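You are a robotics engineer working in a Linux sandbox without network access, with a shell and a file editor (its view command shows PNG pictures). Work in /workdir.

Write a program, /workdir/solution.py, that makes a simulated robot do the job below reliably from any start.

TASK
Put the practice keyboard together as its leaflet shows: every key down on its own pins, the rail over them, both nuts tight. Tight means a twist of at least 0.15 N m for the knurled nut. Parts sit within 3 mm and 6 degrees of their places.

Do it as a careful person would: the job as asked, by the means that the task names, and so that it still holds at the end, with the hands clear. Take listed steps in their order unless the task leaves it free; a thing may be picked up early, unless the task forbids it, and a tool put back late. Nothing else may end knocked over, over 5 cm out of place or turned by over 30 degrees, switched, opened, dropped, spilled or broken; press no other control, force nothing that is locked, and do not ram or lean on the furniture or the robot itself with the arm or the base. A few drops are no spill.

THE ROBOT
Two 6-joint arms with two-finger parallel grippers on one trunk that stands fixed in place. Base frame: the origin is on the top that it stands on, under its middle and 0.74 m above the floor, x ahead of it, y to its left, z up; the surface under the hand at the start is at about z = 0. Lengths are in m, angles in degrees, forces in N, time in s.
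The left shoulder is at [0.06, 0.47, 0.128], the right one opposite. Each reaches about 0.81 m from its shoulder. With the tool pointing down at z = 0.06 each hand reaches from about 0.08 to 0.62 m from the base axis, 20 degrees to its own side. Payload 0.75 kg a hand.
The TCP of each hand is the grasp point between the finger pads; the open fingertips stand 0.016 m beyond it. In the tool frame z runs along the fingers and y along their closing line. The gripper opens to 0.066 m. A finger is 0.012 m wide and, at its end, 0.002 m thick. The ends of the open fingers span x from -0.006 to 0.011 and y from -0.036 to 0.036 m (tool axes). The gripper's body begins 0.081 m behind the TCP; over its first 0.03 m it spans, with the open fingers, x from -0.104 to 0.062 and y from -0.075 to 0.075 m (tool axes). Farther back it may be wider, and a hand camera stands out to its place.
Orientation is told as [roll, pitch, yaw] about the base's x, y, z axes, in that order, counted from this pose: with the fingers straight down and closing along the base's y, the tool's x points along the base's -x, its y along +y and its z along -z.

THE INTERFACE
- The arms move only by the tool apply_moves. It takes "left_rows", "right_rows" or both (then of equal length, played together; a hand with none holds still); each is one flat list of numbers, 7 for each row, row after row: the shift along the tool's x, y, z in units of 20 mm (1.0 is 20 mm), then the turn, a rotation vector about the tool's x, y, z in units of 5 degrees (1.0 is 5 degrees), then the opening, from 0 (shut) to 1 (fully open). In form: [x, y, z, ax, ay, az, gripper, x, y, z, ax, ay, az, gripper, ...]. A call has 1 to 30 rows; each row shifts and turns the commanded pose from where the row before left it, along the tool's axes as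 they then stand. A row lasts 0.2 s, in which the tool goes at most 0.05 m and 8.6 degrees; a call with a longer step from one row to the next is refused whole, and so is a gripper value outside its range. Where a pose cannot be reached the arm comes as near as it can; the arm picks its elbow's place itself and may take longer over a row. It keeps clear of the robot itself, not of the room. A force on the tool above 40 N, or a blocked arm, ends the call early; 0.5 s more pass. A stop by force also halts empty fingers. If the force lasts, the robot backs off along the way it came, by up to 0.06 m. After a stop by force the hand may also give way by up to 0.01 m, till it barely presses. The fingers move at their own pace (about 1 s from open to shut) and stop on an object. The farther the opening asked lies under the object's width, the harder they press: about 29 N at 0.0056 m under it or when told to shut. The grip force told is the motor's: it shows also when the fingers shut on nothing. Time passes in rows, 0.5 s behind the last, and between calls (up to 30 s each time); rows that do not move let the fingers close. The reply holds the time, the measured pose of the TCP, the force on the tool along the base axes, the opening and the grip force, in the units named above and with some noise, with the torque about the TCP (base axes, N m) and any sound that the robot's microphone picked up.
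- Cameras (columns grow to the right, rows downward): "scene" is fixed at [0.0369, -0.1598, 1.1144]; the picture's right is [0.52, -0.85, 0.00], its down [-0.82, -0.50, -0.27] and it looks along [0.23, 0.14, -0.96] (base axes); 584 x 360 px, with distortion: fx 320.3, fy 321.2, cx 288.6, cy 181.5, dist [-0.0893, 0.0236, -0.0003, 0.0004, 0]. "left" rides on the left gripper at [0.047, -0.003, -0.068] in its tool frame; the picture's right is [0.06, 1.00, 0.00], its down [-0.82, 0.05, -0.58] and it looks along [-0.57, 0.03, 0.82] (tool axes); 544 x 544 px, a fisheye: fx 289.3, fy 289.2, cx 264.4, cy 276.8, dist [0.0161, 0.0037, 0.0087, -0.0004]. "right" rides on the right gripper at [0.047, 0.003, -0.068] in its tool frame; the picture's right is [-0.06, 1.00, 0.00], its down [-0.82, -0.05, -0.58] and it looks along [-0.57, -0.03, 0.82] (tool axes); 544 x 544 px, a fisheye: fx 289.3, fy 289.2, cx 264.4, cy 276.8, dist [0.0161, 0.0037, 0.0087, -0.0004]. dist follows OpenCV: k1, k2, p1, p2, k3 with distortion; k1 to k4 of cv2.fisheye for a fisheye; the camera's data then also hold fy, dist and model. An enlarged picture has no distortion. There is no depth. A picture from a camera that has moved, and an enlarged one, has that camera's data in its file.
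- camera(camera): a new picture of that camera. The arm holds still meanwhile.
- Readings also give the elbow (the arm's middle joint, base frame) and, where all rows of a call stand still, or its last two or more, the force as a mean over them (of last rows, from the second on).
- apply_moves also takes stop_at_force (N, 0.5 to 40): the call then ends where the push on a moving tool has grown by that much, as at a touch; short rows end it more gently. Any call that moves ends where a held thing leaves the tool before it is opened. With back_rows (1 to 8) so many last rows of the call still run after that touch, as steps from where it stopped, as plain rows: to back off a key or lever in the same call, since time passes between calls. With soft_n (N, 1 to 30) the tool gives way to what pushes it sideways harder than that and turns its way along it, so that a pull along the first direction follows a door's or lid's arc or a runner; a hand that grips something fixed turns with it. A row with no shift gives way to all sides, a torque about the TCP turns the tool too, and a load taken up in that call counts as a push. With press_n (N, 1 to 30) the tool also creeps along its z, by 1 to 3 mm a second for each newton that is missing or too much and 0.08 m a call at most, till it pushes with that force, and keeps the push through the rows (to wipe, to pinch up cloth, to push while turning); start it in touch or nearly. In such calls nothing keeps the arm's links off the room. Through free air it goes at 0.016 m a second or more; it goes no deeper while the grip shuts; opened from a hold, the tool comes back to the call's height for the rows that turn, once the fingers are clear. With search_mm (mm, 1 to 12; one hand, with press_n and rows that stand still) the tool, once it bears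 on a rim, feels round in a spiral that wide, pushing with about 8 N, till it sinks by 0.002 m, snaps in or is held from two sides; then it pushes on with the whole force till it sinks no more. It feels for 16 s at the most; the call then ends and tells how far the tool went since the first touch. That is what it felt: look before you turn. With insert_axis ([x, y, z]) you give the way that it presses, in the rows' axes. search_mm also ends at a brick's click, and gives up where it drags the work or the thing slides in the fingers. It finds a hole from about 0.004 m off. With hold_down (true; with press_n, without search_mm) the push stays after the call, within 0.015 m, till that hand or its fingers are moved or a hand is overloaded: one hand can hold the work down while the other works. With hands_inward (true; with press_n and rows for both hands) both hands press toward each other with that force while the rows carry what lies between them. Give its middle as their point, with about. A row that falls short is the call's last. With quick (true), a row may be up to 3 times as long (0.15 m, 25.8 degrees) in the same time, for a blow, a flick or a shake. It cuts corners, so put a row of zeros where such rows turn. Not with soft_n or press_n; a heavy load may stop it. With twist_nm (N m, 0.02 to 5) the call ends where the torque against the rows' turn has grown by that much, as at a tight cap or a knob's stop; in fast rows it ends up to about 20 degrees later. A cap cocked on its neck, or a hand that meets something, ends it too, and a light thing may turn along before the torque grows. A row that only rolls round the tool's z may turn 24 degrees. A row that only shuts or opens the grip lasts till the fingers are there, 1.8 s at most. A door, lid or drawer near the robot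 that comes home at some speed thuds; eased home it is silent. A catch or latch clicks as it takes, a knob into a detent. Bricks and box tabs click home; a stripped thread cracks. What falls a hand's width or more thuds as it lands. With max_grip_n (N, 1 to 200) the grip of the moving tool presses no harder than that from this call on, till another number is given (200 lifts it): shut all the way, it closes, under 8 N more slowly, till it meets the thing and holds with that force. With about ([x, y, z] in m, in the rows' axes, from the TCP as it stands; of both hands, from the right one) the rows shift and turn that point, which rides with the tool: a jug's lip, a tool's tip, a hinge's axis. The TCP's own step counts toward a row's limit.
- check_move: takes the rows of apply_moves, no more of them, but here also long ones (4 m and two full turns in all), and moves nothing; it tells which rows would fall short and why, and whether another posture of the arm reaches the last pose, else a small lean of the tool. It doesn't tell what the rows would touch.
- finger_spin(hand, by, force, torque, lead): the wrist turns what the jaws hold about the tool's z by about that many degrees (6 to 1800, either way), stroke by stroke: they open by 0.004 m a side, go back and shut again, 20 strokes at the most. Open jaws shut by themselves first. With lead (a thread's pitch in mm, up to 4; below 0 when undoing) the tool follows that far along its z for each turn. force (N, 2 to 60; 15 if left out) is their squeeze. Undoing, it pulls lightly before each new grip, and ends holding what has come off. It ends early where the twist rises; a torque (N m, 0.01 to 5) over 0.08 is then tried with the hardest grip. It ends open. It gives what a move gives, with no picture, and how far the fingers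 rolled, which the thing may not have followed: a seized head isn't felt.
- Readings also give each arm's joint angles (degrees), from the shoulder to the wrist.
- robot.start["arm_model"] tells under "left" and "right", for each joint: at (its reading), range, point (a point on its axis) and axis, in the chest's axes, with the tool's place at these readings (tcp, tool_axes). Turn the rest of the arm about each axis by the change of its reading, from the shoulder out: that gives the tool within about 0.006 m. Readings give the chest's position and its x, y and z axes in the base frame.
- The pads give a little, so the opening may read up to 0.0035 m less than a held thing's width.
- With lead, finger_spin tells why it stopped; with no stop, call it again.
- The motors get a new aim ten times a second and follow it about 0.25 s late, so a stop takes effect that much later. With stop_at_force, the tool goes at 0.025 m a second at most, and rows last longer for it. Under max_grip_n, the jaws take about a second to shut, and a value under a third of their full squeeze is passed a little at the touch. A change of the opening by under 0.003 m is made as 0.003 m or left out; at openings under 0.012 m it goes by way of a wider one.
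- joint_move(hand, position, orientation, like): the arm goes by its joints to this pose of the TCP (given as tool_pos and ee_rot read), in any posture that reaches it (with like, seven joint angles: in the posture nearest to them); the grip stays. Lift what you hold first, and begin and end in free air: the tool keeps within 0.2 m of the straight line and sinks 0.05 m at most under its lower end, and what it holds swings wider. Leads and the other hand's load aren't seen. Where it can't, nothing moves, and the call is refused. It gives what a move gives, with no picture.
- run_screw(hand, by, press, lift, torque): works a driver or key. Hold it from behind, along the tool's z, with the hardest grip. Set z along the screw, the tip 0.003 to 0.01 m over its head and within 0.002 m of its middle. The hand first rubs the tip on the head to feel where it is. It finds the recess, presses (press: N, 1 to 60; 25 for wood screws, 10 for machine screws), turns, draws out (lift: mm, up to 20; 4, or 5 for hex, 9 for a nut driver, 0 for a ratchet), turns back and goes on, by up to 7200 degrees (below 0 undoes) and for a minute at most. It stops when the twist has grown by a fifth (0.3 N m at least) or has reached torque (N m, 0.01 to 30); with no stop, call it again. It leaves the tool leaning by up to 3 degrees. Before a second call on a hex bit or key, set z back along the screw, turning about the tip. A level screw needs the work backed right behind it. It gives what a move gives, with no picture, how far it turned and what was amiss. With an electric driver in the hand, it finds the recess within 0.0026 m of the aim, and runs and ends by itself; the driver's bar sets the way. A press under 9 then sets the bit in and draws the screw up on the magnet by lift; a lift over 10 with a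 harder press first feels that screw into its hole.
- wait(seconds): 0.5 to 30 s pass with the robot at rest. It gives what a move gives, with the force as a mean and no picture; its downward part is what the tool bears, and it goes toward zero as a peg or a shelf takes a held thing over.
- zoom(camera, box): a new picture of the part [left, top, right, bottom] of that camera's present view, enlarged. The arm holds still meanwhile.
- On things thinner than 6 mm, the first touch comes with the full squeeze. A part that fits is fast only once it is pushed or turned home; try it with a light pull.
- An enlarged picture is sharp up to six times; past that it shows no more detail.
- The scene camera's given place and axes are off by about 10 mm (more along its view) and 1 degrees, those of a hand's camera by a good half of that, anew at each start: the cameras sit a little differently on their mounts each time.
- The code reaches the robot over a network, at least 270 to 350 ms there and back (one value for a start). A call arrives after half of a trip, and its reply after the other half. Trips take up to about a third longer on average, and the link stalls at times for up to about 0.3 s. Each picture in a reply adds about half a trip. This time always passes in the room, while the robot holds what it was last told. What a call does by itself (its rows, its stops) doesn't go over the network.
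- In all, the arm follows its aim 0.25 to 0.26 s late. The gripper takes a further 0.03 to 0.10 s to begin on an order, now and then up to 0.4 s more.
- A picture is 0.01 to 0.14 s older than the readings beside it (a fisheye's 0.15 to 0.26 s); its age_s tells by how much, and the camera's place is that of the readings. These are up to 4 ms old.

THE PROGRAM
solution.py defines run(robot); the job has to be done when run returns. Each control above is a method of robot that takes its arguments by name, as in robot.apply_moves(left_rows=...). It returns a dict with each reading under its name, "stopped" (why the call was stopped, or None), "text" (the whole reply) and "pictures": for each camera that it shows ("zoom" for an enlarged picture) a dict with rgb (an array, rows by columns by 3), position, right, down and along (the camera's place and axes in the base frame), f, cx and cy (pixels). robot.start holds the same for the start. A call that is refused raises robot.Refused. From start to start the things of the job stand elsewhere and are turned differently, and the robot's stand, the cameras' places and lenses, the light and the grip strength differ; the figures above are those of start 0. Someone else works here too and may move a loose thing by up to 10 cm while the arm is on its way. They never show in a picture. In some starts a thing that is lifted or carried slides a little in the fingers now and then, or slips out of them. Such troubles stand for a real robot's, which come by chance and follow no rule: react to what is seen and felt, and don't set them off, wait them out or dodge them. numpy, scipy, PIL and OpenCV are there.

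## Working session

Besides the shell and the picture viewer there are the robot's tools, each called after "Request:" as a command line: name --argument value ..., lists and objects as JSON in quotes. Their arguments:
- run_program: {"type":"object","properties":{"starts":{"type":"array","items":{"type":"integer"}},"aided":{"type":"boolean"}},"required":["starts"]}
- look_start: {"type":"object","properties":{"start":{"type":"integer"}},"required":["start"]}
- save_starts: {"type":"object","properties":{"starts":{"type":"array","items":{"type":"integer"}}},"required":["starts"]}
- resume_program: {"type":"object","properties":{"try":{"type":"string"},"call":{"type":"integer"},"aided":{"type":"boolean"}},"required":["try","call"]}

Start 0 reads:
t: 0.0
left_tool_pos: [0.34, 0.0927, 0.2233]
left_ee_rot: [0.7, 0.6, -0.3]
left_force: [0.0, 0.7, 1.2]
left_ft_torque: [0.0, -0.01, 0.02]
left_opening: 0.066
left_grasp_force: 0.0
left_joint angles: [53.4, 24.0, 0.0, 57.4, 0.1, 99.5, 53.1]
left_elbow: [0.1648, 0.328, 0.378]
right_tool_pos: [0.3558, -0.2179, 0.2242]
right_ee_rot: [-0.6, 0.6, 0.2]
right_force: [-0.5, -0.3, -0.8]
right_ft_torque: [0.04, 0.0, 0.02]
right_opening: 0.066
right_grasp_force: 0.0
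right_joint angles: [40.5, 6.3, 0.0, 83.0, -0.1, 91.7, 40.2]
right_elbow: [0.1301, -0.41, 0.4199]
chest position: [0.0, 0.0, 0.1281]
chest axes: [[1.0, 0.0, 0.0], [0.0, 1.0, 0.0], [0.0, 0.0, 1.0]]
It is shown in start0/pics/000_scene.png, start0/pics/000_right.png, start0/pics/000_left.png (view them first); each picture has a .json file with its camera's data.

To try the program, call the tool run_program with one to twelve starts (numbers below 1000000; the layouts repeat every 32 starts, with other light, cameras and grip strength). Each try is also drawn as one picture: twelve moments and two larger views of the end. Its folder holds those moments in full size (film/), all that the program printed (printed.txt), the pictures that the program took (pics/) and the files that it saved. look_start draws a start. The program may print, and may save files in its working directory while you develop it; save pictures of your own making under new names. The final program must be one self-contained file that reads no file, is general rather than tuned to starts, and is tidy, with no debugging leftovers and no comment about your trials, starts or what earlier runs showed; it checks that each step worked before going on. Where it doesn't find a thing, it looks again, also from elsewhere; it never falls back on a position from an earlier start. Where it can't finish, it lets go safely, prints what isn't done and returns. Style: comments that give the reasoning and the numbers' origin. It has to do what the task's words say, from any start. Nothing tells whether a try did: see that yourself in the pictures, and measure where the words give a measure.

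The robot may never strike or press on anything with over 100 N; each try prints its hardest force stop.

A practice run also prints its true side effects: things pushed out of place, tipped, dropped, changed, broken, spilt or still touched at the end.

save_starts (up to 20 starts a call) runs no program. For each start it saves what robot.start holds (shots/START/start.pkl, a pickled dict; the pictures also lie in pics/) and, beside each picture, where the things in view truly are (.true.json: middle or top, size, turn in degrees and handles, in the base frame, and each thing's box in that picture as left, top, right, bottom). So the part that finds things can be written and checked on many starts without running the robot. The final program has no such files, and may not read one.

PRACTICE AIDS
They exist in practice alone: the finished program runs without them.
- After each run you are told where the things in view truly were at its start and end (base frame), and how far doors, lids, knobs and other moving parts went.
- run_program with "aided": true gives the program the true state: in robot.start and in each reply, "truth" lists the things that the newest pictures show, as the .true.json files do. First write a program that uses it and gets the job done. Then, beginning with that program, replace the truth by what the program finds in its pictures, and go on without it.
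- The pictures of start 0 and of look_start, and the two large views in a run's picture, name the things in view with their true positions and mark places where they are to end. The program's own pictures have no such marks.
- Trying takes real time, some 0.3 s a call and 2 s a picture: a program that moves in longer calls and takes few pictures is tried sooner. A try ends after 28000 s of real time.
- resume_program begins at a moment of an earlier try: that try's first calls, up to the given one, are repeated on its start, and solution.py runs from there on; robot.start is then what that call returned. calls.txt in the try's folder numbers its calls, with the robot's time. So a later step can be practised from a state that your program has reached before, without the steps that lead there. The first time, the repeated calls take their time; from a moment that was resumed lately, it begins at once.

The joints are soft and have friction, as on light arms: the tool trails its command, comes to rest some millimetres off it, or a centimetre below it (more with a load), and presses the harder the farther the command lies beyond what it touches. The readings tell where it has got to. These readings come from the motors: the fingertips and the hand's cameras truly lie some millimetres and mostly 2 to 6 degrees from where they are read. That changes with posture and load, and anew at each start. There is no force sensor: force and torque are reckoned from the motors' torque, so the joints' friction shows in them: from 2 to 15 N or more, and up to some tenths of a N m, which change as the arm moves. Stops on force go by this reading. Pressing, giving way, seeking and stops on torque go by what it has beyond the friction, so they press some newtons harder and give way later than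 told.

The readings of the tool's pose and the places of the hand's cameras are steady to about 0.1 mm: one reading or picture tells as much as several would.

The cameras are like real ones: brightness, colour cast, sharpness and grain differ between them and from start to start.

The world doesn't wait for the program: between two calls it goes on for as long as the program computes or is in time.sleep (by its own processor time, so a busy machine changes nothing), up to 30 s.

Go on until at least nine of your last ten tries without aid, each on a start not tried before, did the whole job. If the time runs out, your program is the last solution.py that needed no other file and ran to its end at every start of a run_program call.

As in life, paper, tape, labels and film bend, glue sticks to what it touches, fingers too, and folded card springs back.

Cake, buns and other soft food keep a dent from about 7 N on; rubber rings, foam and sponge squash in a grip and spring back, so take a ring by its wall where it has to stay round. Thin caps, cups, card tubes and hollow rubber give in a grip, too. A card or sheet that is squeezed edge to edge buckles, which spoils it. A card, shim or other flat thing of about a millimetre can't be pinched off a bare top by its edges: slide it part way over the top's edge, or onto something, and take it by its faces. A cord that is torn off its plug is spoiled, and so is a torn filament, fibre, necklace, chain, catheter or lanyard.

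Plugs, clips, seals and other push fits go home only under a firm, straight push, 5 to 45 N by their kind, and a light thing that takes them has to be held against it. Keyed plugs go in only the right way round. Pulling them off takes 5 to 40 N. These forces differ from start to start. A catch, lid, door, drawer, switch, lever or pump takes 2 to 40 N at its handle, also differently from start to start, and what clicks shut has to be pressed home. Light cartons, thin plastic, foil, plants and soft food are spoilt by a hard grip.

```bash
cd /workdir; ls -laR . | head -50; cat start0/pics/*.json; nproc; free -g; python3 -c "import cv2, scipy, numpy; print(cv2.__version__, scipy.__version__, numpy.__version__)"
```

```text
.:
total 16
drwxr-xr-x  4 agent agent 4096 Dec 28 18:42 .
drwxr-xr-x 22 root  root  4096 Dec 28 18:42 ..
drwxr-xr-x  2 agent agent 4096 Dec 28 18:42 pics
drwxr-xr-x  3 agent agent 4096 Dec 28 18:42 start0

./pics:
total 8
drwxr-xr-x 2 agent agent 4096 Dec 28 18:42 .
drwxr-xr-x 4 agent agent 4096 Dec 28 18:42 ..

./start0:
total 12
drwxr-xr-x 3 agent agent 4096 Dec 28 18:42 .
drwxr-xr-x 4 agent agent 4096 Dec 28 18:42 ..
drwxr-xr-x 2 agent agent 4096 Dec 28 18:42 pics

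./start0/pics:
total 1236
drwxr-xr-x 2 agent agent   4096 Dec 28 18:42 .
drwxr-xr-x 3 agent agent   4096 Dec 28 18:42 ..
-rw-r--r-- 1 agent agent    274 Jan  1  1970 000_left.json
-rw-r--r-- 1 agent agent 410531 Jan  1  1970 000_left.png
-rw-r--r-- 1 agent agent    277 Jan  1  1970 000_right.json
-rw-r--r-- 1 agent agent 449289 Jan  1  1970 000_right.png
-rw-r--r-- 1 agent agent    276 Jan  1  1970 000_scene.json
-rw-r--r-- 1 agent agent 377948 Jan  1  1970 000_scene.png
{"position": [0.2935, 0.0895, 0.2917], "right": [-0.0546, 0.9984, 0.0135], "down": [0.8215, 0.0373, 0.5689], "along": [0.5675, 0.0421, -0.8223], "f": 289.3, "cx": 264.4, "cy": 276.8, "fy": 289.2, "dist": [0.0161, 0.0037, 0.0087, -0.0004], "model": "fisheye", "age_s": 0.183}{"position": [0.3089, -0.2137, 0.2937], "right": [0.0558, 0.9984, -0.0114], "down": [0.8219, -0.0395, 0.5682], "along": [0.5668, -0.0411, -0.8229], "f": 289.3, "cx": 264.4, "cy": 276.8, "fy": 289.2, "dist": [0.0161, 0.0037, 0.0087, -0.0004], "model": "fisheye", "age_s": 0.185}{"position": [0.0369, -0.1598, 1.1144], "right": [0.5227, -0.8525, 0.0], "down": [-0.8205, -0.503, -0.2716], "along": [0.2316, 0.142, -0.9624], "f": 320.3, "cx": 288.6, "cy": 181.5, "fy": 321.2, "dist": [-0.0893, 0.0236, -0.0003, 0.0004, 0], "model": "radial", "age_s": 0.062}2
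               total        used        free      shared  buff/cache   available
Mem:               3           0           3           0           0           3
Swap:              0           0           0
4.12.0 1.16.1 2.3.5
```

View /workdir/start0/pics/000_scene.png

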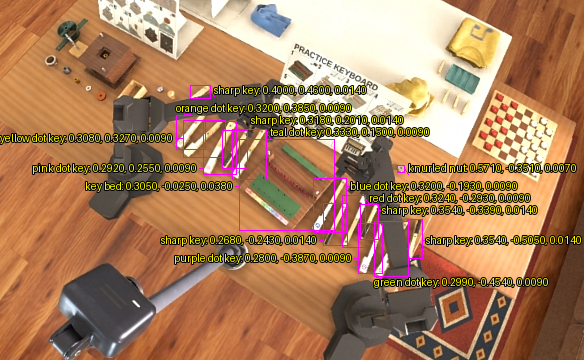

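View /workdir/start0/pics/000_right.png

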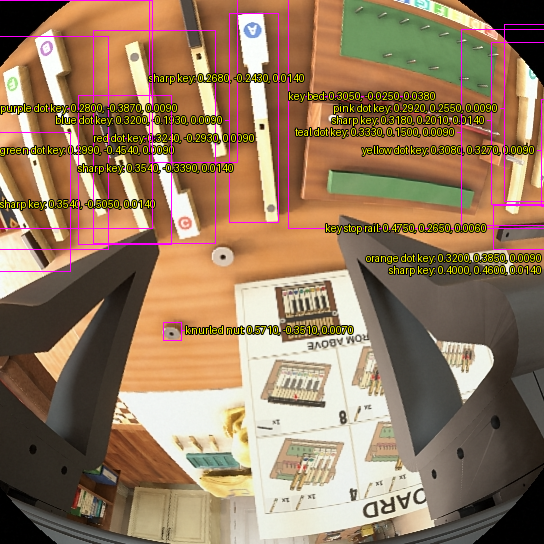

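View /workdir/start0/pics/000_left.png

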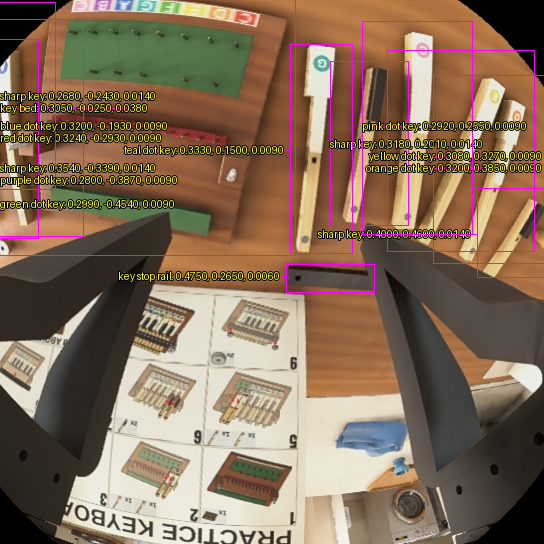

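Request:
save_starts --starts '[0,1,2,3,4,5,6,7,8,9,10,11,12,13,14,15]'

```text
shots/0: start.pkl, pics/000_scene.true.json, pics/000_right.true.json, pics/000_left.true.json
shots/1: start.pkl, pics/000_scene.true.json, pics/000_right.true.json, pics/000_left.true.json
shots/2: start.pkl, pics/000_scene.true.json, pics/000_right.true.json, pics/000_left.true.json
shots/3: start.pkl, pics/000_scene.true.json, pics/000_right.true.json, pics/000_left.true.json
shots/4: start.pkl, pics/000_scene.true.json, pics/000_right.true.json, pics/000_left.true.json
shots/5: start.pkl, pics/000_scene.true.json, pics/000_right.true.json, pics/000_left.true.json
shots/6: start.pkl, pics/000_scene.true.json, pics/000_right.true.json, pics/000_left.true.json
shots/7: start.pkl, pics/000_scene.true.json, pics/000_right.true.json, pics/000_left.true.json
shots/8: start.pkl, pics/000_scene.true.json, pics/000_right.true.json, pics/000_left.true.json
shots/9: start.pkl, pics/000_scene.true.json, pics/000_right.true.json, pics/000_left.true.json
shots/10: start.pkl, pics/000_scene.true.json, pics/000_right.true.json, pics/000_left.true.json
shots/11: start.pkl, pics/000_scene.true.json, pics/000_right.true.json, pics/000_left.true.json
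shots/12: start.pkl, pics/000_scene.true.json, pics/000_right.true.json, pics/000_left.true.json
shots/13: start.pkl, pics/000_scene.true.json, pics/000_right.true.json, pics/000_left.true.json
shots/14: start.pkl, pics/000_scene.true.json, pics/000_right.true.json, pics/000_left.true.json
shots/15: start.pkl, pics/000_scene.true.json, pics/000_right.true.json, pics/000_left.true.json
```

Request:
save_starts --starts '[16,17,18,19,20,21,22,23,24,25,26,27,28,29,30,31]'

```text
shots/16: start.pkl, pics/000_scene.true.json, pics/000_right.true.json, pics/000_left.true.json
shots/17: start.pkl, pics/000_scene.true.json, pics/000_right.true.json, pics/000_left.true.json
shots/18: start.pkl, pics/000_scene.true.json, pics/000_right.true.json, pics/000_left.true.json
shots/19: start.pkl, pics/000_scene.true.json, pics/000_right.true.json, pics/000_left.true.json
shots/20: start.pkl, pics/000_scene.true.json, pics/000_right.true.json, pics/000_left.true.json
shots/21: start.pkl, pics/000_scene.true.json, pics/000_right.true.json, pics/000_left.true.json
shots/22: start.pkl, pics/000_scene.true.json, pics/000_right.true.json, pics/000_left.true.json
shots/23: start.pkl, pics/000_scene.true.json, pics/000_right.true.json, pics/000_left.true.json
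shots/24: start.pkl, pics/000_scene.true.json, pics/000_right.true.json, pics/000_left.true.json
shots/25: start.pkl, pics/000_scene.true.json, pics/000_right.true.json, pics/000_left.true.json
shots/26: start.pkl, pics/000_scene.true.json, pics/000_right.true.json, pics/000_left.true.json
shots/27: start.pkl, pics/000_scene.true.json, pics/000_right.true.json, pics/000_left.true.json
shots/28: start.pkl, pics/000_scene.true.json, pics/000_right.true.json, pics/000_left.true.json
shots/29: start.pkl, pics/000_scene.true.json, pics/000_right.true.json, pics/000_left.true.json
shots/30: start.pkl, pics/000_scene.true.json, pics/000_right.true.json, pics/000_left.true.json
shots/31: start.pkl, pics/000_scene.true.json, pics/000_right.true.json, pics/000_left.true.json
```

```bash
cd /workdir; cat shots/0/pics/000_scene.true.json; echo; python3 -c "
import pickle
d=pickle.load(open('shots/0/start.pkl','rb'))
for k,v in d.items():
    if k=='pictures':
        for c,p in v.items(): print(c,{kk:(vv.shape if hasattr(vv,'shape') else vv) for kk,vv in p.items()})
    else: print(k,':',v)
"
```

```text
{"time_s": 0.0, "things": [{"name": "key bed", "centre": [0.305, -0.025, 0.038], "size": [0.24, 0.238, 0.075], "yaw": -99.0, "tilt": 0, "foot_top_z": [0.0, 0.075], "box": [239, 139, 334, 230]}, {"name": "red dot key", "centre": [0.324, -0.293, 0.009], "size": [0.022, 0.211, 0.018], "yaw": 94.0, "tilt": 0, "foot_top_z": [0.0, 0.018], "box": [342, 195, 365, 247]}, {"name": "sharp key", "centre": [0.318, 0.201, 0.014], "size": [0.012, 0.16, 0.028], "yaw": -89.0, "tilt": 0, "foot_top_z": [0.0, 0.028], "box": [222, 130, 247, 168]}, {"name": "orange dot key", "centre": [0.32, 0.385, 0.009], "size": [0.022, 0.211, 0.018], "yaw": -90.0, "tilt": 0, "foot_top_z": [0.0, 0.018], "box": [176,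 115, 205, 149]}, {"name": "sharp key", "centre": [0.268, -0.243, 0.014], "size": [0.012, 0.16, 0.028], "yaw": -87.0, "tilt": 0, "foot_top_z": [0.0, 0.028], "box": [323, 203, 347, 245]}, {"name": "yellow dot key", "centre": [0.308, 0.327, 0.009], "size": [0.022, 0.211, 0.018], "yaw": -101.0, "tilt": 0, "foot_top_z": [0.0, 0.018], "box": [183, 120, 225, 157]}, {"name": "green dot key", "centre": [0.299, -0.454, 0.009], "size": [0.022, 0.211, 0.018], "yaw": -93.0, "tilt": 0, "foot_top_z": [0.0, 0.018], "box": [374, 221, 408, 276]}, {"name": "sharp key", "centre": [0.354, -0.505, 0.014], "size": [0.012, 0.16, 0.028], "yaw": 100.0, "tilt": 0, "foot_top_z": [0.0, 0.028], "box": [408, 219, 422, 258]}, {"name": "teal dot key", "centre": [0.333, 0.15, 0.009], "size": [0.022, 0.211, 0.018], "yaw": -87.0, "tilt": 0, "foot_top_z": [0.0, 0.018], "box": [232, 129, 266, 179]}, {"name": "sharp key", "centre": [0.4, 0.46, 0.014], "size": [0.012, 0.16, 0.028], "yaw": -106.0, "tilt": 0, "foot_top_z": [0.0, 0.028], "box": [190, 85, 210, 98]}, {"name": "blue dot key", "centre": [0.32, -0.193, 0.009], "size": [0.022, 0.211, 0.018], "yaw": -90.0, "tilt": 0, "foot_top_z": [0.0, 0.018], "box": [313, 178, 346, 232]}, {"name": "sharp key", "centre": [0.354, -0.339, 0.014], "size": [0.012, 0.16, 0.028], "yaw": -87.0, "tilt": 0, "foot_top_z": [0.0, 0.028], "box": [360, 204, 378, 239]}, {"name": "purple dot key", "centre": [0.28, -0.387, 0.009], "size": [0.022, 0.211, 0.018], "yaw": -84.0, "tilt": 0, "foot_top_z": [0.0, 0.018], "box": [358, 223, 382, 273]}, {"name": "pink dot key", "centre": [0.292, 0.255, 0.009], "size": [0.022, 0.211, 0.018], "yaw": -82.0, "tilt": 0, "foot_top_z": [0.0, 0.018], "box": [203, 121, 236, 174]}, {"name": "key stop rail", "centre": [0.475, 0.265, 0.006], "size": [0.24,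 0.022, 0.012], "yaw": -90.0, "tilt": 0, "foot_top_z": [0.0, 0.012]}, {"name": "knurled nut", "centre": [0.571, -0.351, 0.007], "size": [0.025, 0.025, 0.014], "yaw": 68.0, "tilt": 0, "foot_top_z": [0.0, 0.014], "box": [397, 165, 404, 172]}]}
stopped : None
text : t: 0.0
left_tool_pos: [0.34, 0.0927, 0.2233]
left_ee_rot: [0.7, 0.6, -0.3]
left_force: [0.0, 0.7, 1.2]
left_ft_torque: [0.0, -0.01, 0.02]
left_opening: 0.066
left_grasp_force: 0.0
left_joint angles: [53.4, 24.0, 0.0, 57.4, 0.1, 99.5, 53.1]
left_elbow: [0.1648, 0.328, 0.378]
right_tool_pos: [0.3558, -0.2179, 0.2242]
right_ee_rot: [-0.6, 0.6, 0.2]
right_force: [-0.5, -0.3, -0.8]
right_ft_torque: [0.04, 0.0, 0.02]
right_opening: 0.066
right_grasp_force: 0.0
right_joint angles: [40.5, 6.3, 0.0, 83.0, -0.1, 91.7, 40.2]
right_elbow: [0.1301, -0.41, 0.4199]
chest position: [0.0, 0.0, 0.1281]
chest axes: [[1.0, 0.0, 0.0], [0.0, 1.0, 0.0], [0.0, 0.0, 1.0]]
t : 0.0
left_tool_pos : [0.34, 0.0927, 0.2233]
left_ee_rot : [0.7, 0.6, -0.3]
left_force : [0.0, 0.7, 1.2]
left_ft_torque : [0.0, -0.01, 0.02]
left_opening : 0.066
left_grasp_force : 0.0
left_joint angles : [53.4, 24.0, 0.0, 57.4, 0.1, 99.5, 53.1]
left_elbow : [0.1648, 0.328, 0.378]
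right_tool_pos : [0.3558, -0.2179, 0.2242]
right_ee_rot : [-0.6, 0.6, 0.2]
right_force : [-0.5, -0.3, -0.8]
right_ft_torque : [0.04, 0.0, 0.02]
right_opening : 0.066
right_grasp_force : 0.0
right_joint angles : [40.5, 6.3, 0.0, 83.0, -0.1, 91.7, 40.2]
right_elbow : [0.1301, -0.41, 0.4199]
chest position : [0.0, 0.0, 0.1281]
chest axes : [[1.0, 0.0, 0.0], [0.0, 1.0, 0.0], [0.0, 0.0, 1.0]]
scene {'position': (3,), 'right': (3,), 'down': (3,), 'along': (3,), 'f': 320.3, 'cx': 288.6, 'cy': 181.5, 'fy': 321.2, 'dist': (5,), 'model': 'radial', 'age_s': 0.062, 'rgb': (360, 584, 3)}
right {'position': (3,), 'right': (3,), 'down': (3,), 'along': (3,), 'f': 289.3, 'cx': 264.4, 'cy': 276.8, 'fy': 289.2, 'dist': (4,), 'model': 'fisheye', 'age_s': 0.185, 'rgb': (544, 544, 3)}
left {'position': (3,), 'right': (3,), 'down': (3,), 'along': (3,), 'f': 289.3, 'cx': 264.4, 'cy': 276.8, 'fy': 289.2, 'dist': (4,), 'model': 'fisheye', 'age_s': 0.183, 'rgb': (544, 544, 3)}
arm_model : {'left': {'at': [53.41, 23.96, 0.0, 57.42, 0.06, 99.54, 53.09], 'range': [[-175.0, 175.0], [-104.0, 70.0], [0.0, 0.0], [2.0, 178.0], [-175.0, 175.0], [-105.0, 126.0], [-175.0, 175.0]], 'point': [[0.06, 0.47, -0.048], [0.06, 0.47, 0.0], [0.06, 0.47, 0.0], [0.1651, 0.3285, 0.25], [0.2829, 0.1697, 0.28], [0.3419, 0.0903, 0.2949], [0.3408, 0.0916, 0.1902]], 'axis': [[0.0, 0.0, -1.0], [0.8029, 0.5961, 0.0], [0.0, 0.0, 0.0], [0.8029, 0.5961, 0.0], [-0.5894, 0.7938, -0.1498], [0.803, 0.596, -0.001], [0.0105, -0.0124, 0.9999]], 'slides': [False, False, False, False, False, False, False], 'tcp': [0.3399, 0.0928, 0.0952], 'tool_axes': [[-0.9999, 0.0048, 0.0097], [0.005, 0.9999, 0.0123], [-0.0097, 0.0124, -0.9999]]}, 'right': {'at': [40.47, 6.26, 0.0, 82.96, -0.08, 91.7, 40.18], 'range': [[-175.0, 175.0], [-104.0, 70.0], [0.0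, 0.0], [2.0, 178.0], [-175.0, 175.0], [-105.0, 126.0], [-175.0, 175.0]], 'point': [[0.06, -0.47, -0.048], [0.06, -0.47, 0.0], [0.06, -0.47, 0.0], [0.1299, -0.4104, 0.2918], [0.282, -0.2806, 0.2945], [0.3581, -0.2157, 0.2959], [0.3569, -0.2168, 0.1911]], 'axis': [[0.0, 0.0, 1.0], [-0.6491, 0.7607, 0.0], [0.0, 0.0, 0.0], [-0.6491, 0.7607, 0.0], [0.7607, 0.649, 0.0137], [-0.649, 0.7608, -0.0014], [-0.0112, -0.0113, -0.9999]], 'slides': [False, False, False, False, False, False, False], 'tcp': [0.3559, -0.2179, 0.0962], 'tool_axes': [[-0.9999, -0.0042, 0.0104], [-0.0043, 0.9999, -0.0113], [-0.0104, -0.0113, -0.9999]]}}
```

```bash
cd /workdir; python3 -c "
import cv2, numpy as np
for b in range(4):
    ims=[]
    for s in range(b*8,b*8+8):
        im=cv2.imread(f'shots/{s}/pics/000_scene.png')
        im=cv2.resize(im,None,fx=1.5,fy=1.5,interpolation=cv2.INTER_CUBIC)
        cv2.putText(im,str(s),(5,25),0,1,(0,255,255),2)
        ims.append(im)
    cv2.imwrite(f'pics/scenes{b}.png',np.vstack([np.hstack(ims[i:i+2]) for i in range(0,8,2)]))
"
```

```text
(no output)
```

View /workdir/pics/scenes0.png

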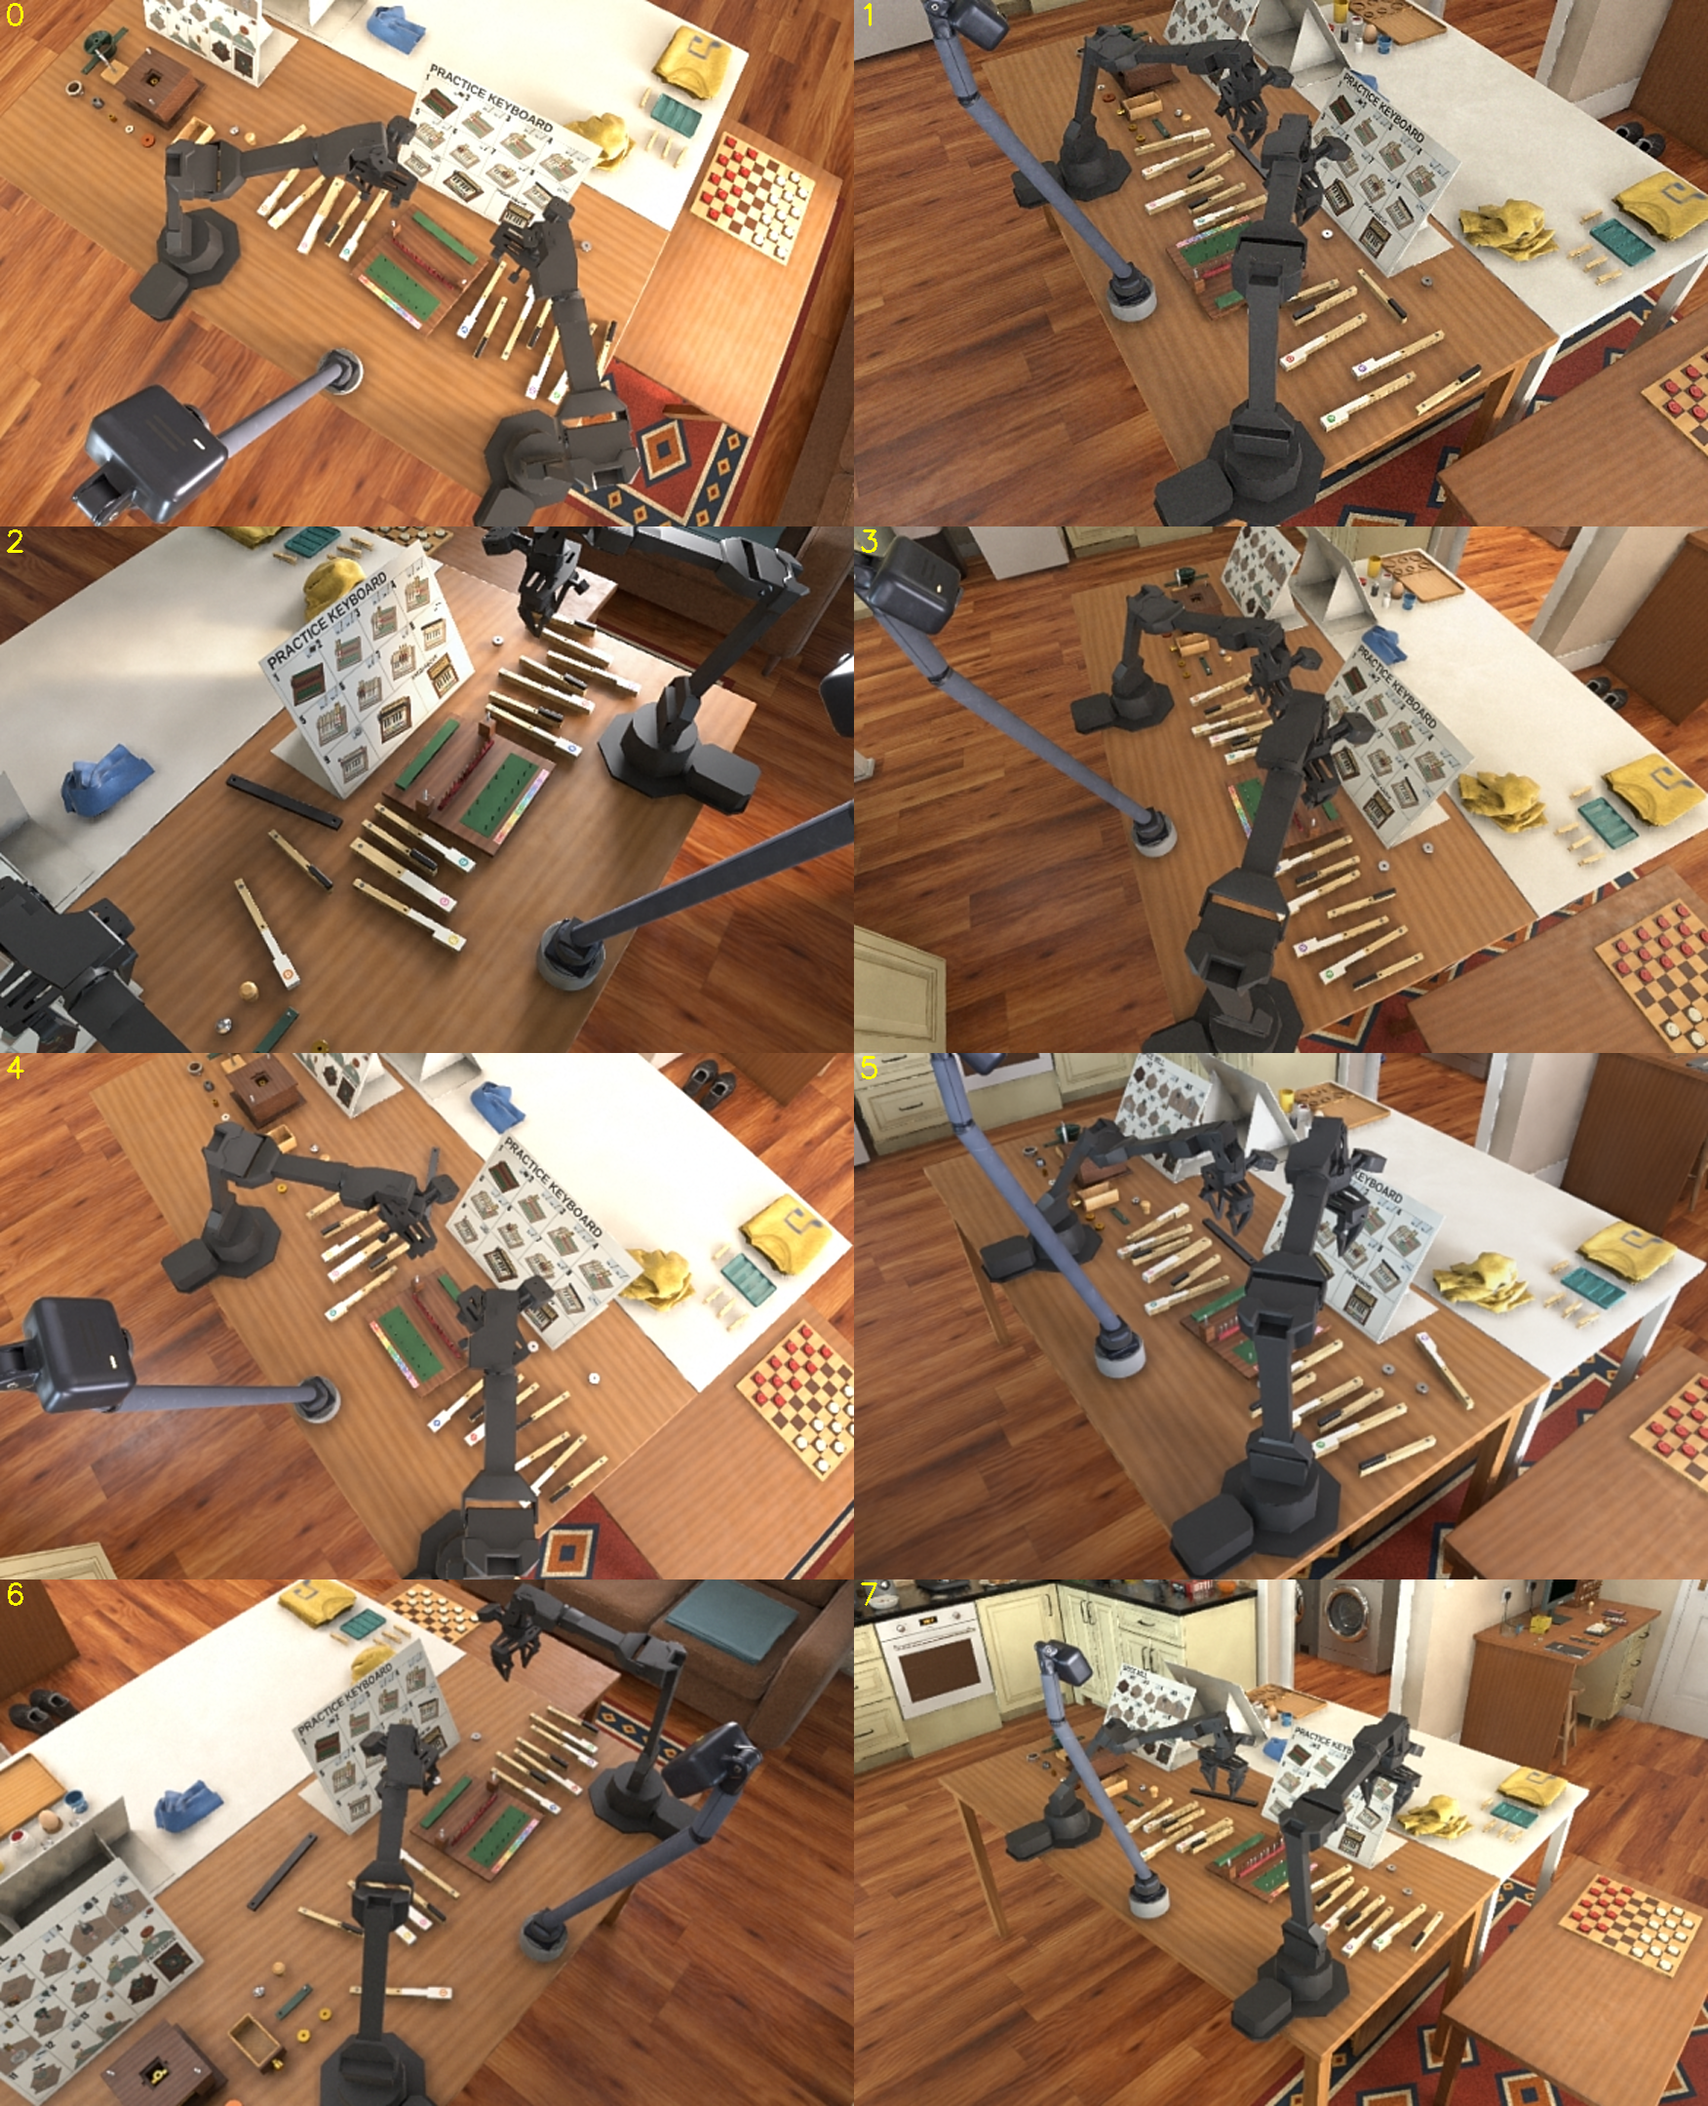

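```bash
cd /workdir; python3 -c "
import json,pickle, numpy as np
from collections import defaultdict
allt=defaultdict(list)
for s in range(32):
    seen={}
    for c in ['scene','left','right']:
        for t in json.load(open(f'shots/{s}/pics/000_{c}.true.json'))['things']:
            seen[(t['name'],tuple(t['centre']))]=t
    d=pickle.load(open(f'shots/{s}/start.pkl','rb'))
    L=sorted(seen.values(),key=lambda t:-t['centre'][1])
    print(s,len(L),'L',d['left_tool_pos'],'R',d['right_tool_pos'], d['arm_model']['left']['point'][1],d['arm_model']['right']['point'][1])
    print('   ',' '.join(f\"{t['name'].replace(' dot key','').replace(' key','').replace('key ','').replace('knurled ','')}({t['centre'][0]*1000:.0f},{t['centre'][1]*1000:.0f},{t['yaw']:.0f})\" for t in L))
    for t in L: allt[t['name']].append(tuple(t['size'])+(t['tilt'],t['centre'][2]))
for k,v in allt.items(): print(k,set(v))
"
```

```text
0 16 L [0.34, 0.0927, 0.2233] R [0.3558, -0.2179, 0.2242] [0.06, 0.47, 0.0] [0.06, -0.47, 0.0]
    sharp(400,460,-106) orange(320,385,-90) yellow(308,327,-101) stop rail(475,265,-90) pink(292,255,-82) sharp(318,201,-89) teal(333,150,-87) bed(305,-25,-99) blue(320,-193,-90) sharp(268,-243,-87) red(324,-293,94) sharp(354,-339,-87) nut(571,-351,68) purple(280,-387,-84) green(299,-454,-93) sharp(354,-505,100)
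1 16 L [0.3341, 0.1115, 0.2486] R [0.3253, -0.1343, 0.2246] [0.06, 0.47, 0.0] [0.06, -0.47, 0.0]
    yellow(300,473,85) orange(284,391,-85) sharp(346,325,-72) stop rail(453,303,-89) pink(241,260,-86) sharp(304,205,-84) teal(320,143,-90) bed(243,-10,-179) nut(468,-41,-78) blue(304,-167,-94) sharp(350,-217,-87) sharp(469,-255,1) red(301,-297,-86) purple(411,-395,-91) green(299,-456,-91) sharp(441,-514,94)
2 16 L [0.3968, 0.4694, 0.2904] R [0.2955, -0.3603, 0.297] [0.06, 0.47, 0.0] [0.06, -0.47, 0.0]
    orange(423,245,-112) sharp(461,114,-99) yellow(253,89,-86) stop rail(571,38,11) pink(302,34,-91) sharp(339,-7,-92) teal(317,-48,-93) bed(317,-204,-89) blue(282,-372,-90) sharp(321,-415,-84) red(314,-487,-86) sharp(323,-533,-93) nut(471,-554,-155) purple(256,-588,-84) green(342,-645,-91) sharp(387,-697,-83)
3 16 L [0.3419, 0.0851, 0.2231] R [0.2923, -0.1987, 0.3091] [0.06, 0.47, 0.0] [0.06, -0.47, 0.0]
    orange(313,428,-79) stop rail(502,352,-80) sharp(311,346,-84) yellow(286,287,-90) pink(321,231,-92) sharp(345,192,-90) teal(341,150,-94) bed(325,-30,-91) blue(328,-189,-88) sharp(345,-242,-90) nut(590,-284,59) red(303,-285,-86) sharp(378,-340,86) purple(308,-383,-93) green(335,-440,-85) sharp(360,-489,-91)
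4 16 L [0.3328, 0.1149, 0.2234] R [0.3147, -0.1592, 0.2632] [0.06, 0.47, 0.0] [0.06, -0.47, 0.0]
    orange(344,424,93) sharp(320,343,-94) stop rail(560,310,-134) yellow(311,291,-89) pink(295,239,-88) sharp(363,197,-90) teal(233,156,-88) bed(313,-20,-92) blue(274,-195,-85) nut(479,-199,2) sharp(331,-239,-88) red(320,-278,-90) sharp(390,-326,-95) purple(304,-384,-97) green(330,-441,-86) sharp(360,-488,-93)
5 16 L [0.2884, 0.0131, 0.2237] R [0.3017, -0.2896, 0.3369] [0.06, 0.47, 0.0] [0.06, -0.47, 0.0]
    yellow(314,403,105) orange(270,335,-90) sharp(259,288,-91) pink(274,232,-78) stop rail(420,224,-92) sharp(281,156,-75) teal(223,95,-94) bed(287,-80,5) blue(292,-241,-89) sharp(211,-283,-88) red(252,-349,-92) nut(421,-361,-121) sharp(290,-393,-91) purple(518,-429,163) green(272,-441,-98) sharp(284,-525,-101)
6 16 L [0.3518, 0.032, 0.2263] R [0.4297, -0.4188, 0.2469] [0.06, 0.47, 0.0] [0.06, -0.47, 0.0]
    orange(148,296,-50) sharp(373,281,-71) stop rail(557,262,-80) yellow(311,190,-92) pink(308,147,-90) sharp(266,109,-91) teal(310,46,91) bed(302,-147,-86) nut(465,-178,-65) blue(277,-304,-89) sharp(327,-358,-90) red(272,-398,-93) sharp(318,-437,-89) purple(291,-494,-89) green(320,-540,-90) sharp(326,-595,-86)
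7 16 L [0.2886, 0.011, 0.2235] R [0.3551, -0.4465, 0.329] [0.06, 0.47, 0.0] [0.06, -0.47, 0.0]
    yellow(278,348,-78) orange(319,285,-90) stop rail(513,253,110) sharp(329,239,-91) teal(214,185,-86) pink(319,132,-90) sharp(316,96,-92) bed(326,-105,1) blue(376,-277,-96) sharp(358,-331,-87) red(325,-394,-85) sharp(348,-436,-90) nut(493,-472,11) purple(299,-481,-85) green(365,-535,-93) sharp(394,-592,-84)
8 16 L [0.3438, 0.0754, 0.2226] R [0.341, -0.2408, 0.2245] [0.06, 0.47, 0.0] [0.06, -0.47, 0.0]
    orange(273,393,-88) stop rail(550,369,-125) sharp(278,345,92) yellow(333,309,-90) pink(327,234,-91) sharp(294,192,-93) teal(298,136,-92) bed(317,-27,-97) blue(320,-193,-90) sharp(268,-236,-94) red(312,-295,-92) sharp(341,-341,-87) nut(488,-363,117) purple(274,-380,-91) green(336,-429,-85) sharp(442,-490,-82)
9 16 L [0.3473, 0.0602, 0.2228] R [0.3507, -0.2259, 0.2248] [0.06, 0.47, 0.0] [0.06, -0.47, 0.0]
    sharp(307,477,82) orange(320,385,-90) sharp(345,338,-90) yellow(270,299,-90) stop rail(478,258,-88) pink(303,251,-89) teal(271,154,-71) bed(309,-37,-90) blue(320,-204,-90) sharp(336,-246,-88) red(382,-285,-88) sharp(377,-328,-93) nut(525,-336,-10) purple(276,-378,-94) green(284,-437,-89) sharp(386,-492,-85)
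10 16 L [0.3348, 0.1103, 0.2246] R [0.354, -0.2205, 0.2251] [0.06, 0.47, 0.0] [0.06, -0.47, 0.0]
    orange(378,459,-93) stop rail(355,387,-5) sharp(542,379,-172) yellow(285,274,-92) pink(304,233,-90) sharp(375,185,-82) teal(364,136,-91) bed(272,-31,-177) blue(295,-200,-94) sharp(291,-255,-89) nut(589,-255,-148) red(318,-304,-96) purple(295,-378,83) sharp(562,-422,-166) green(292,-432,-91) sharp(321,-487,-95)
11 16 L [0.3952, 0.4697, 0.2032] R [0.2569, -0.3991, 0.3435] [0.06, 0.47, 0.0] [0.06, -0.47, 0.0]
    orange(292,196,84) sharp(454,143,-92) yellow(300,83,-90) pink(281,33,93) sharp(331,-10,-92) stop rail(467,-31,-90) teal(299,-53,-88) bed(300,-233,-3) blue(324,-404,-93) sharp(345,-442,-90) red(305,-488,-86) sharp(328,-534,-88) nut(478,-555,-73) purple(264,-578,-94) green(254,-638,-89) sharp(378,-688,-102)
12 16 L [0.3966, 0.4712, 0.2976] R [0.296, -0.3317, 0.3028] [0.06, 0.47, 0.0] [0.06, -0.47, 0.0]
    orange(328,285,-87) sharp(345,238,-90) yellow(322,186,-83) stop rail(465,182,-92) pink(320,126,-91) sharp(327,89,-90) teal(321,53,-91) bed(320,-120,-83) nut(435,-294,43) blue(250,-301,-87) sharp(345,-342,-90) red(328,-391,-94) sharp(345,-436,-90) purple(327,-476,-89) green(262,-539,-79) sharp(352,-603,-95)
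13 16 L [0.3412, 0.0864, 0.2237] R [0.424, -0.311, 0.2244] [0.06, 0.47, 0.0] [0.06, -0.47, 0.0]
    orange(428,443,-103) sharp(305,330,-103) yellow(268,276,-90) stop rail(570,275,169) pink(319,232,-90) sharp(345,192,-90) teal(323,141,-83) bed(321,-22,-88) blue(341,-187,-97) sharp(369,-236,-88) red(314,-285,-86) nut(586,-326,144) sharp(363,-340,-87) purple(328,-385,-94) green(330,-445,-87) sharp(352,-492,96)
14 16 L [0.3488, 0.0488, 0.2228] R [0.3031, -0.1812, 0.2863] [0.06, 0.47, 0.0] [0.06, -0.47, 0.0]
    orange(285,423,69) sharp(345,338,-90) yellow(299,287,-81) stop rail(456,279,-90) pink(319,232,-90) sharp(333,186,-85) teal(300,134,-85) bed(329,-27,-92) blue(300,-204,-88) sharp(303,-258,-86) red(293,-297,-90) nut(446,-299,-1) sharp(345,-336,-90) purple(338,-377,-94) green(357,-449,-93) sharp(333,-497,88)
15 16 L [0.395, 0.4695, 0.2033] R [0.2589, -0.3292, 0.3443] [0.06, 0.47, 0.0] [0.06, -0.47, 0.0]
    sharp(227,220,-102) yellow(529,167,160) orange(263,163,-92) sharp(275,103,-88) pink(288,8,-101) teal(283,-57,-89) stop rail(424,-217,-88) bed(252,-223,81) blue(320,-393,-90) sharp(334,-435,97) red(305,-481,-88) sharp(305,-530,-84) sharp(585,-533,-25) purple(305,-577,-89) nut(399,-653,75) green(244,-666,81)
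16 16 L [0.3963, 0.4708, 0.2591] R [0.3095, -0.4433, 0.2649] [0.06, 0.47, 0.0] [0.06, -0.47, 0.0]
    orange(271,246,-75) sharp(349,164,-90) stop rail(571,118,122) yellow(288,78,-90) pink(313,28,-94) sharp(326,-15,89) teal(332,-57,-92) bed(366,-223,-89) blue(273,-398,-96) sharp(345,-442,-90) sharp(514,-497,-91) red(303,-500,-90) sharp(352,-540,-89) purple(240,-587,-93) nut(484,-645,119) green(228,-657,-86)
17 16 L [0.333, 0.1161, 0.2233] R [0.2927, -0.1989, 0.308] [0.06, 0.47, 0.0] [0.06, -0.47, 0.0]
    sharp(272,442,72) orange(316,372,-90) stop rail(468,315,-95) yellow(323,291,-83) pink(203,205,-95) teal(216,150,-92) sharp(462,90,-177) bed(302,-15,-94) blue(280,-180,-94) nut(418,-191,-92) sharp(281,-231,-89) red(271,-290,-83) sharp(345,-336,-90) purple(307,-375,-90) sharp(566,-398,178) green(296,-446,100)
18 16 L [0.2885, 0.0042, 0.2226] R [0.3078, -0.2833, 0.2948] [0.06, 0.47, 0.0] [0.06, -0.47, 0.0]
    orange(214,337,-73) yellow(326,222,-97) sharp(603,176,34) stop rail(477,171,-91) pink(293,148,-79) sharp(272,83,-86) teal(298,39,-88) bed(286,-122,-89) blue(311,-288,-90) sharp(269,-337,-96) nut(571,-387,102) red(311,-393,-90) sharp(277,-465,-62) purple(522,-518,35) green(289,-535,-89) sharp(254,-587,-77)
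19 16 L [0.3952, 0.4694, 0.2034] R [0.2547, -0.3821, 0.3184] [0.06, 0.47, 0.0] [0.06, -0.47, 0.0]
    orange(185,325,-101) sharp(146,248,74) stop rail(433,191,-91) yellow(205,182,-87) pink(291,131,-92) sharp(272,92,-89) teal(241,50,-93) bed(241,-122,-82) blue(259,-294,-91) sharp(268,-352,-87) red(254,-395,-92) sharp(370,-434,92) purple(299,-482,-94) nut(404,-531,85) green(265,-544,-84) sharp(281,-596,87)
20 16 L [0.349, 0.0474, 0.2226] R [0.3058, -0.1763, 0.2783] [0.06, 0.47, 0.0] [0.06, -0.47, 0.0]
    yellow(314,484,89) orange(331,411,-96) sharp(348,331,-80) stop rail(569,323,144) pink(233,252,-103) sharp(298,184,-91) teal(320,143,-90) bed(321,-21,-94) blue(334,-187,-88) sharp(482,-193,-7) red(324,-261,-82) sharp(325,-335,91) purple(320,-378,-90) nut(513,-424,10) green(293,-427,-96) sharp(317,-497,-85)
21 16 L [0.3445, 0.075, 0.223] R [0.3502, -0.2271, 0.2245] [0.06, 0.47, 0.0] [0.06, -0.47, 0.0]
    orange(262,397,-95) sharp(323,282,-92) yellow(326,244,-89) stop rail(488,229,-90) pink(299,193,-86) sharp(338,145,-92) teal(297,97,-86) bed(327,-63,-91) nut(452,-231,66) blue(267,-237,-92) sharp(325,-285,-96) red(307,-339,-94) sharp(379,-385,-91) purple(303,-445,-89) green(310,-498,-94) sharp(390,-548,-88)
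22 16 L [0.2868, 0.0309, 0.2684] R [0.2808, -0.2152, 0.3265] [0.06, 0.47, 0.0] [0.06, -0.47, 0.0]
    orange(328,380,-88) sharp(316,310,-96) yellow(255,245,-85) stop rail(470,234,-92) pink(328,191,-88) sharp(345,142,-90) teal(321,102,-86) bed(327,-65,-84) blue(299,-250,-91) sharp(306,-301,-91) red(350,-341,-93) sharp(376,-392,-93) purple(275,-434,-89) nut(593,-464,68) green(327,-482,-94) sharp(331,-523,-89)
23 16 L [0.2878, 0.0121, 0.2229] R [0.293, -0.2988, 0.3293] [0.06, 0.47, 0.0] [0.06, -0.47, 0.0]
    sharp(336,287,-115) orange(101,268,-115) stop rail(565,233,-98) yellow(250,179,-92) pink(344,128,-87) teal(279,74,-85) sharp(466,7,-1) nut(470,-123,-169) bed(298,-128,-99) blue(298,-306,-92) sharp(371,-345,-90) red(398,-389,85) sharp(332,-434,-87) purple(321,-486,-95) green(352,-539,-89) sharp(330,-589,-91)
24 16 L [0.3967, 0.4709, 0.2927] R [0.2661, -0.3607, 0.2986] [0.06, 0.47, 0.0] [0.06, -0.47, 0.0]
    sharp(260,267,-80) orange(275,203,-81) stop rail(511,163,71) sharp(356,147,-86) yellow(318,81,-88) pink(313,22,-93) teal(356,-39,-90) bed(340,-215,-94) blue(356,-383,-98) sharp(331,-434,-92) red(373,-482,-85) nut(560,-489,143) sharp(496,-536,-87) purple(224,-579,-84) green(320,-640,-90) sharp(289,-689,99)
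25 16 L [0.3394, 0.0929, 0.2232] R [0.3008, -0.1848, 0.2684] [0.06, 0.47, 0.0] [0.06, -0.47, 0.0]
    orange(299,413,-66) stop rail(533,379,-118) sharp(345,338,-90) yellow(243,286,-83) pink(270,225,-90) sharp(345,192,-90) teal(275,158,-89) bed(291,-27,-80) blue(320,-193,-90) sharp(303,-253,-76) sharp(576,-301,118) red(292,-318,-84) purple(324,-391,-94) green(320,-440,-90) nut(477,-455,55) sharp(323,-497,-72)
26 16 L [0.2878, 0.0175, 0.2228] R [0.2878, -0.3044, 0.3337] [0.06, 0.47, 0.0] [0.06, -0.47, 0.0]
    teal(271,388,82) orange(320,335,-90) stop rail(548,327,125) sharp(352,274,-88) yellow(291,219,-99) sharp(332,141,-98) pink(197,86,-91) bed(316,-79,-93) blue(249,-254,-91) sharp(345,-292,-90) red(212,-344,-85) nut(393,-350,-76) sharp(345,-386,-90) purple(321,-434,-87) sharp(516,-463,-8) green(288,-501,-104)
27 16 L [0.3953, 0.4707, 0.2031] R [0.3364, -0.458, 0.3398] [0.06, 0.47, 0.0] [0.06, -0.47, 0.0]
    orange(236,236,-96) stop rail(526,178,-77) sharp(274,159,-84) yellow(201,99,-91) pink(255,36,-96) sharp(374,-12,-92) teal(246,-56,-88) bed(317,-231,-90) nut(469,-254,-130) blue(358,-398,-85) sharp(387,-445,-87) red(312,-497,-87) sharp(345,-536,-90) purple(433,-578,-89) green(232,-637,-90) sharp(477,-650,-65)
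28 16 L [0.3386, 0.0979, 0.2243] R [0.3083, -0.171, 0.2498] [0.06, 0.47, 0.0] [0.06, -0.47, 0.0]
    orange(402,455,-98) sharp(333,377,-86) yellow(215,300,-90) stop rail(468,257,-95) pink(233,248,-95) sharp(336,202,-87) teal(306,150,-88) bed(323,-17,-8) blue(329,-195,-95) sharp(285,-245,86) nut(418,-253,28) red(272,-300,-82) sharp(583,-354,-174) purple(288,-373,-99) green(332,-435,-92) sharp(322,-476,-88)
29 16 L [0.3352, 0.1072, 0.2242] R [0.3158, -0.1567, 0.2251] [0.06, 0.47, 0.0] [0.06, -0.47, 0.0]
    orange(331,433,-116) sharp(279,336,-79) pink(302,252,-95) stop rail(482,226,-87) sharp(350,198,-89) teal(318,145,-83) yellow(468,-15,1) bed(247,-41,89) nut(415,-118,-21) blue(339,-192,-90) red(220,-237,-88) sharp(221,-322,-80) sharp(577,-378,72) purple(294,-386,-80) green(309,-445,91) sharp(342,-487,-87)
30 16 L [0.2883, -0.003, 0.222] R [0.3085, -0.4717, 0.2794] [0.06, 0.47, 0.0] [0.06, -0.47, 0.0]
    orange(451,220,-96) sharp(307,149,-93) stop rail(587,77,-166) yellow(310,76,-91) pink(305,30,-88) sharp(345,-8,-90) teal(300,-50,-94) bed(335,-224,-89) blue(290,-389,-82) sharp(323,-439,-89) red(338,-479,-91) sharp(346,-538,-88) nut(542,-578,76) purple(248,-579,-90) green(249,-628,-88) sharp(319,-692,91)
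31 16 L [0.3961, 0.4699, 0.249] R [0.3103, -0.3315, 0.2548] [0.06, 0.47, 0.0] [0.06, -0.47, 0.0]
    pink(235,361,92) orange(257,292,-80) sharp(312,218,-86) sharp(568,184,30) stop rail(463,178,-88) yellow(245,166,-82) teal(306,79,-88) bed(236,-108,-88) blue(281,-271,-84) sharp(460,-328,-7) red(314,-369,-94) sharp(326,-411,-88) nut(527,-430,-101) purple(315,-500,-91) green(297,-542,-89) sharp(360,-594,-83)
sharp key {(0.012, 0.16, 0.028, 0, 0.014)}
orange dot key {(0.022, 0.211, 0.018, 0, 0.009)}
yellow dot key {(0.022, 0.211, 0.018, 0, 0.009)}
key stop rail {(0.24, 0.022, 0.012, 0, 0.006)}
pink dot key {(0.022, 0.211, 0.018, 0, 0.009)}
teal dot key {(0.022, 0.211, 0.018, 0, 0.009)}
key bed {(0.24, 0.238, 0.075, 0, 0.038)}
blue dot key {(0.022, 0.211, 0.018, 0, 0.009)}
red dot key {(0.022, 0.211, 0.018, 0, 0.009)}
knurled nut {(0.025, 0.025, 0.014, 0, 0.007)}
purple dot key {(0.022, 0.211, 0.018, 0, 0.009)}
green dot key {(0.022, 0.211, 0.018, 0, 0.009)}
```

```bash
cd /workdir; cat > solution.py <<'EOF'
import numpy as np, pickle
def run(robot):
    for box in ([170,0,330,100],[170,90,330,190],[170,45,330,145],[250,110,390,230]):
        r=robot.zoom(camera='scene',box=box)
        p=r['pictures']['zoom']
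        print({k:(v.shape if k=='rgb' else v) for k,v in p.items()})
        print(r['text'])
    print([m for m in dir(robot) if not m.startswith('_')])
EOF
```

```text
(no output)
```

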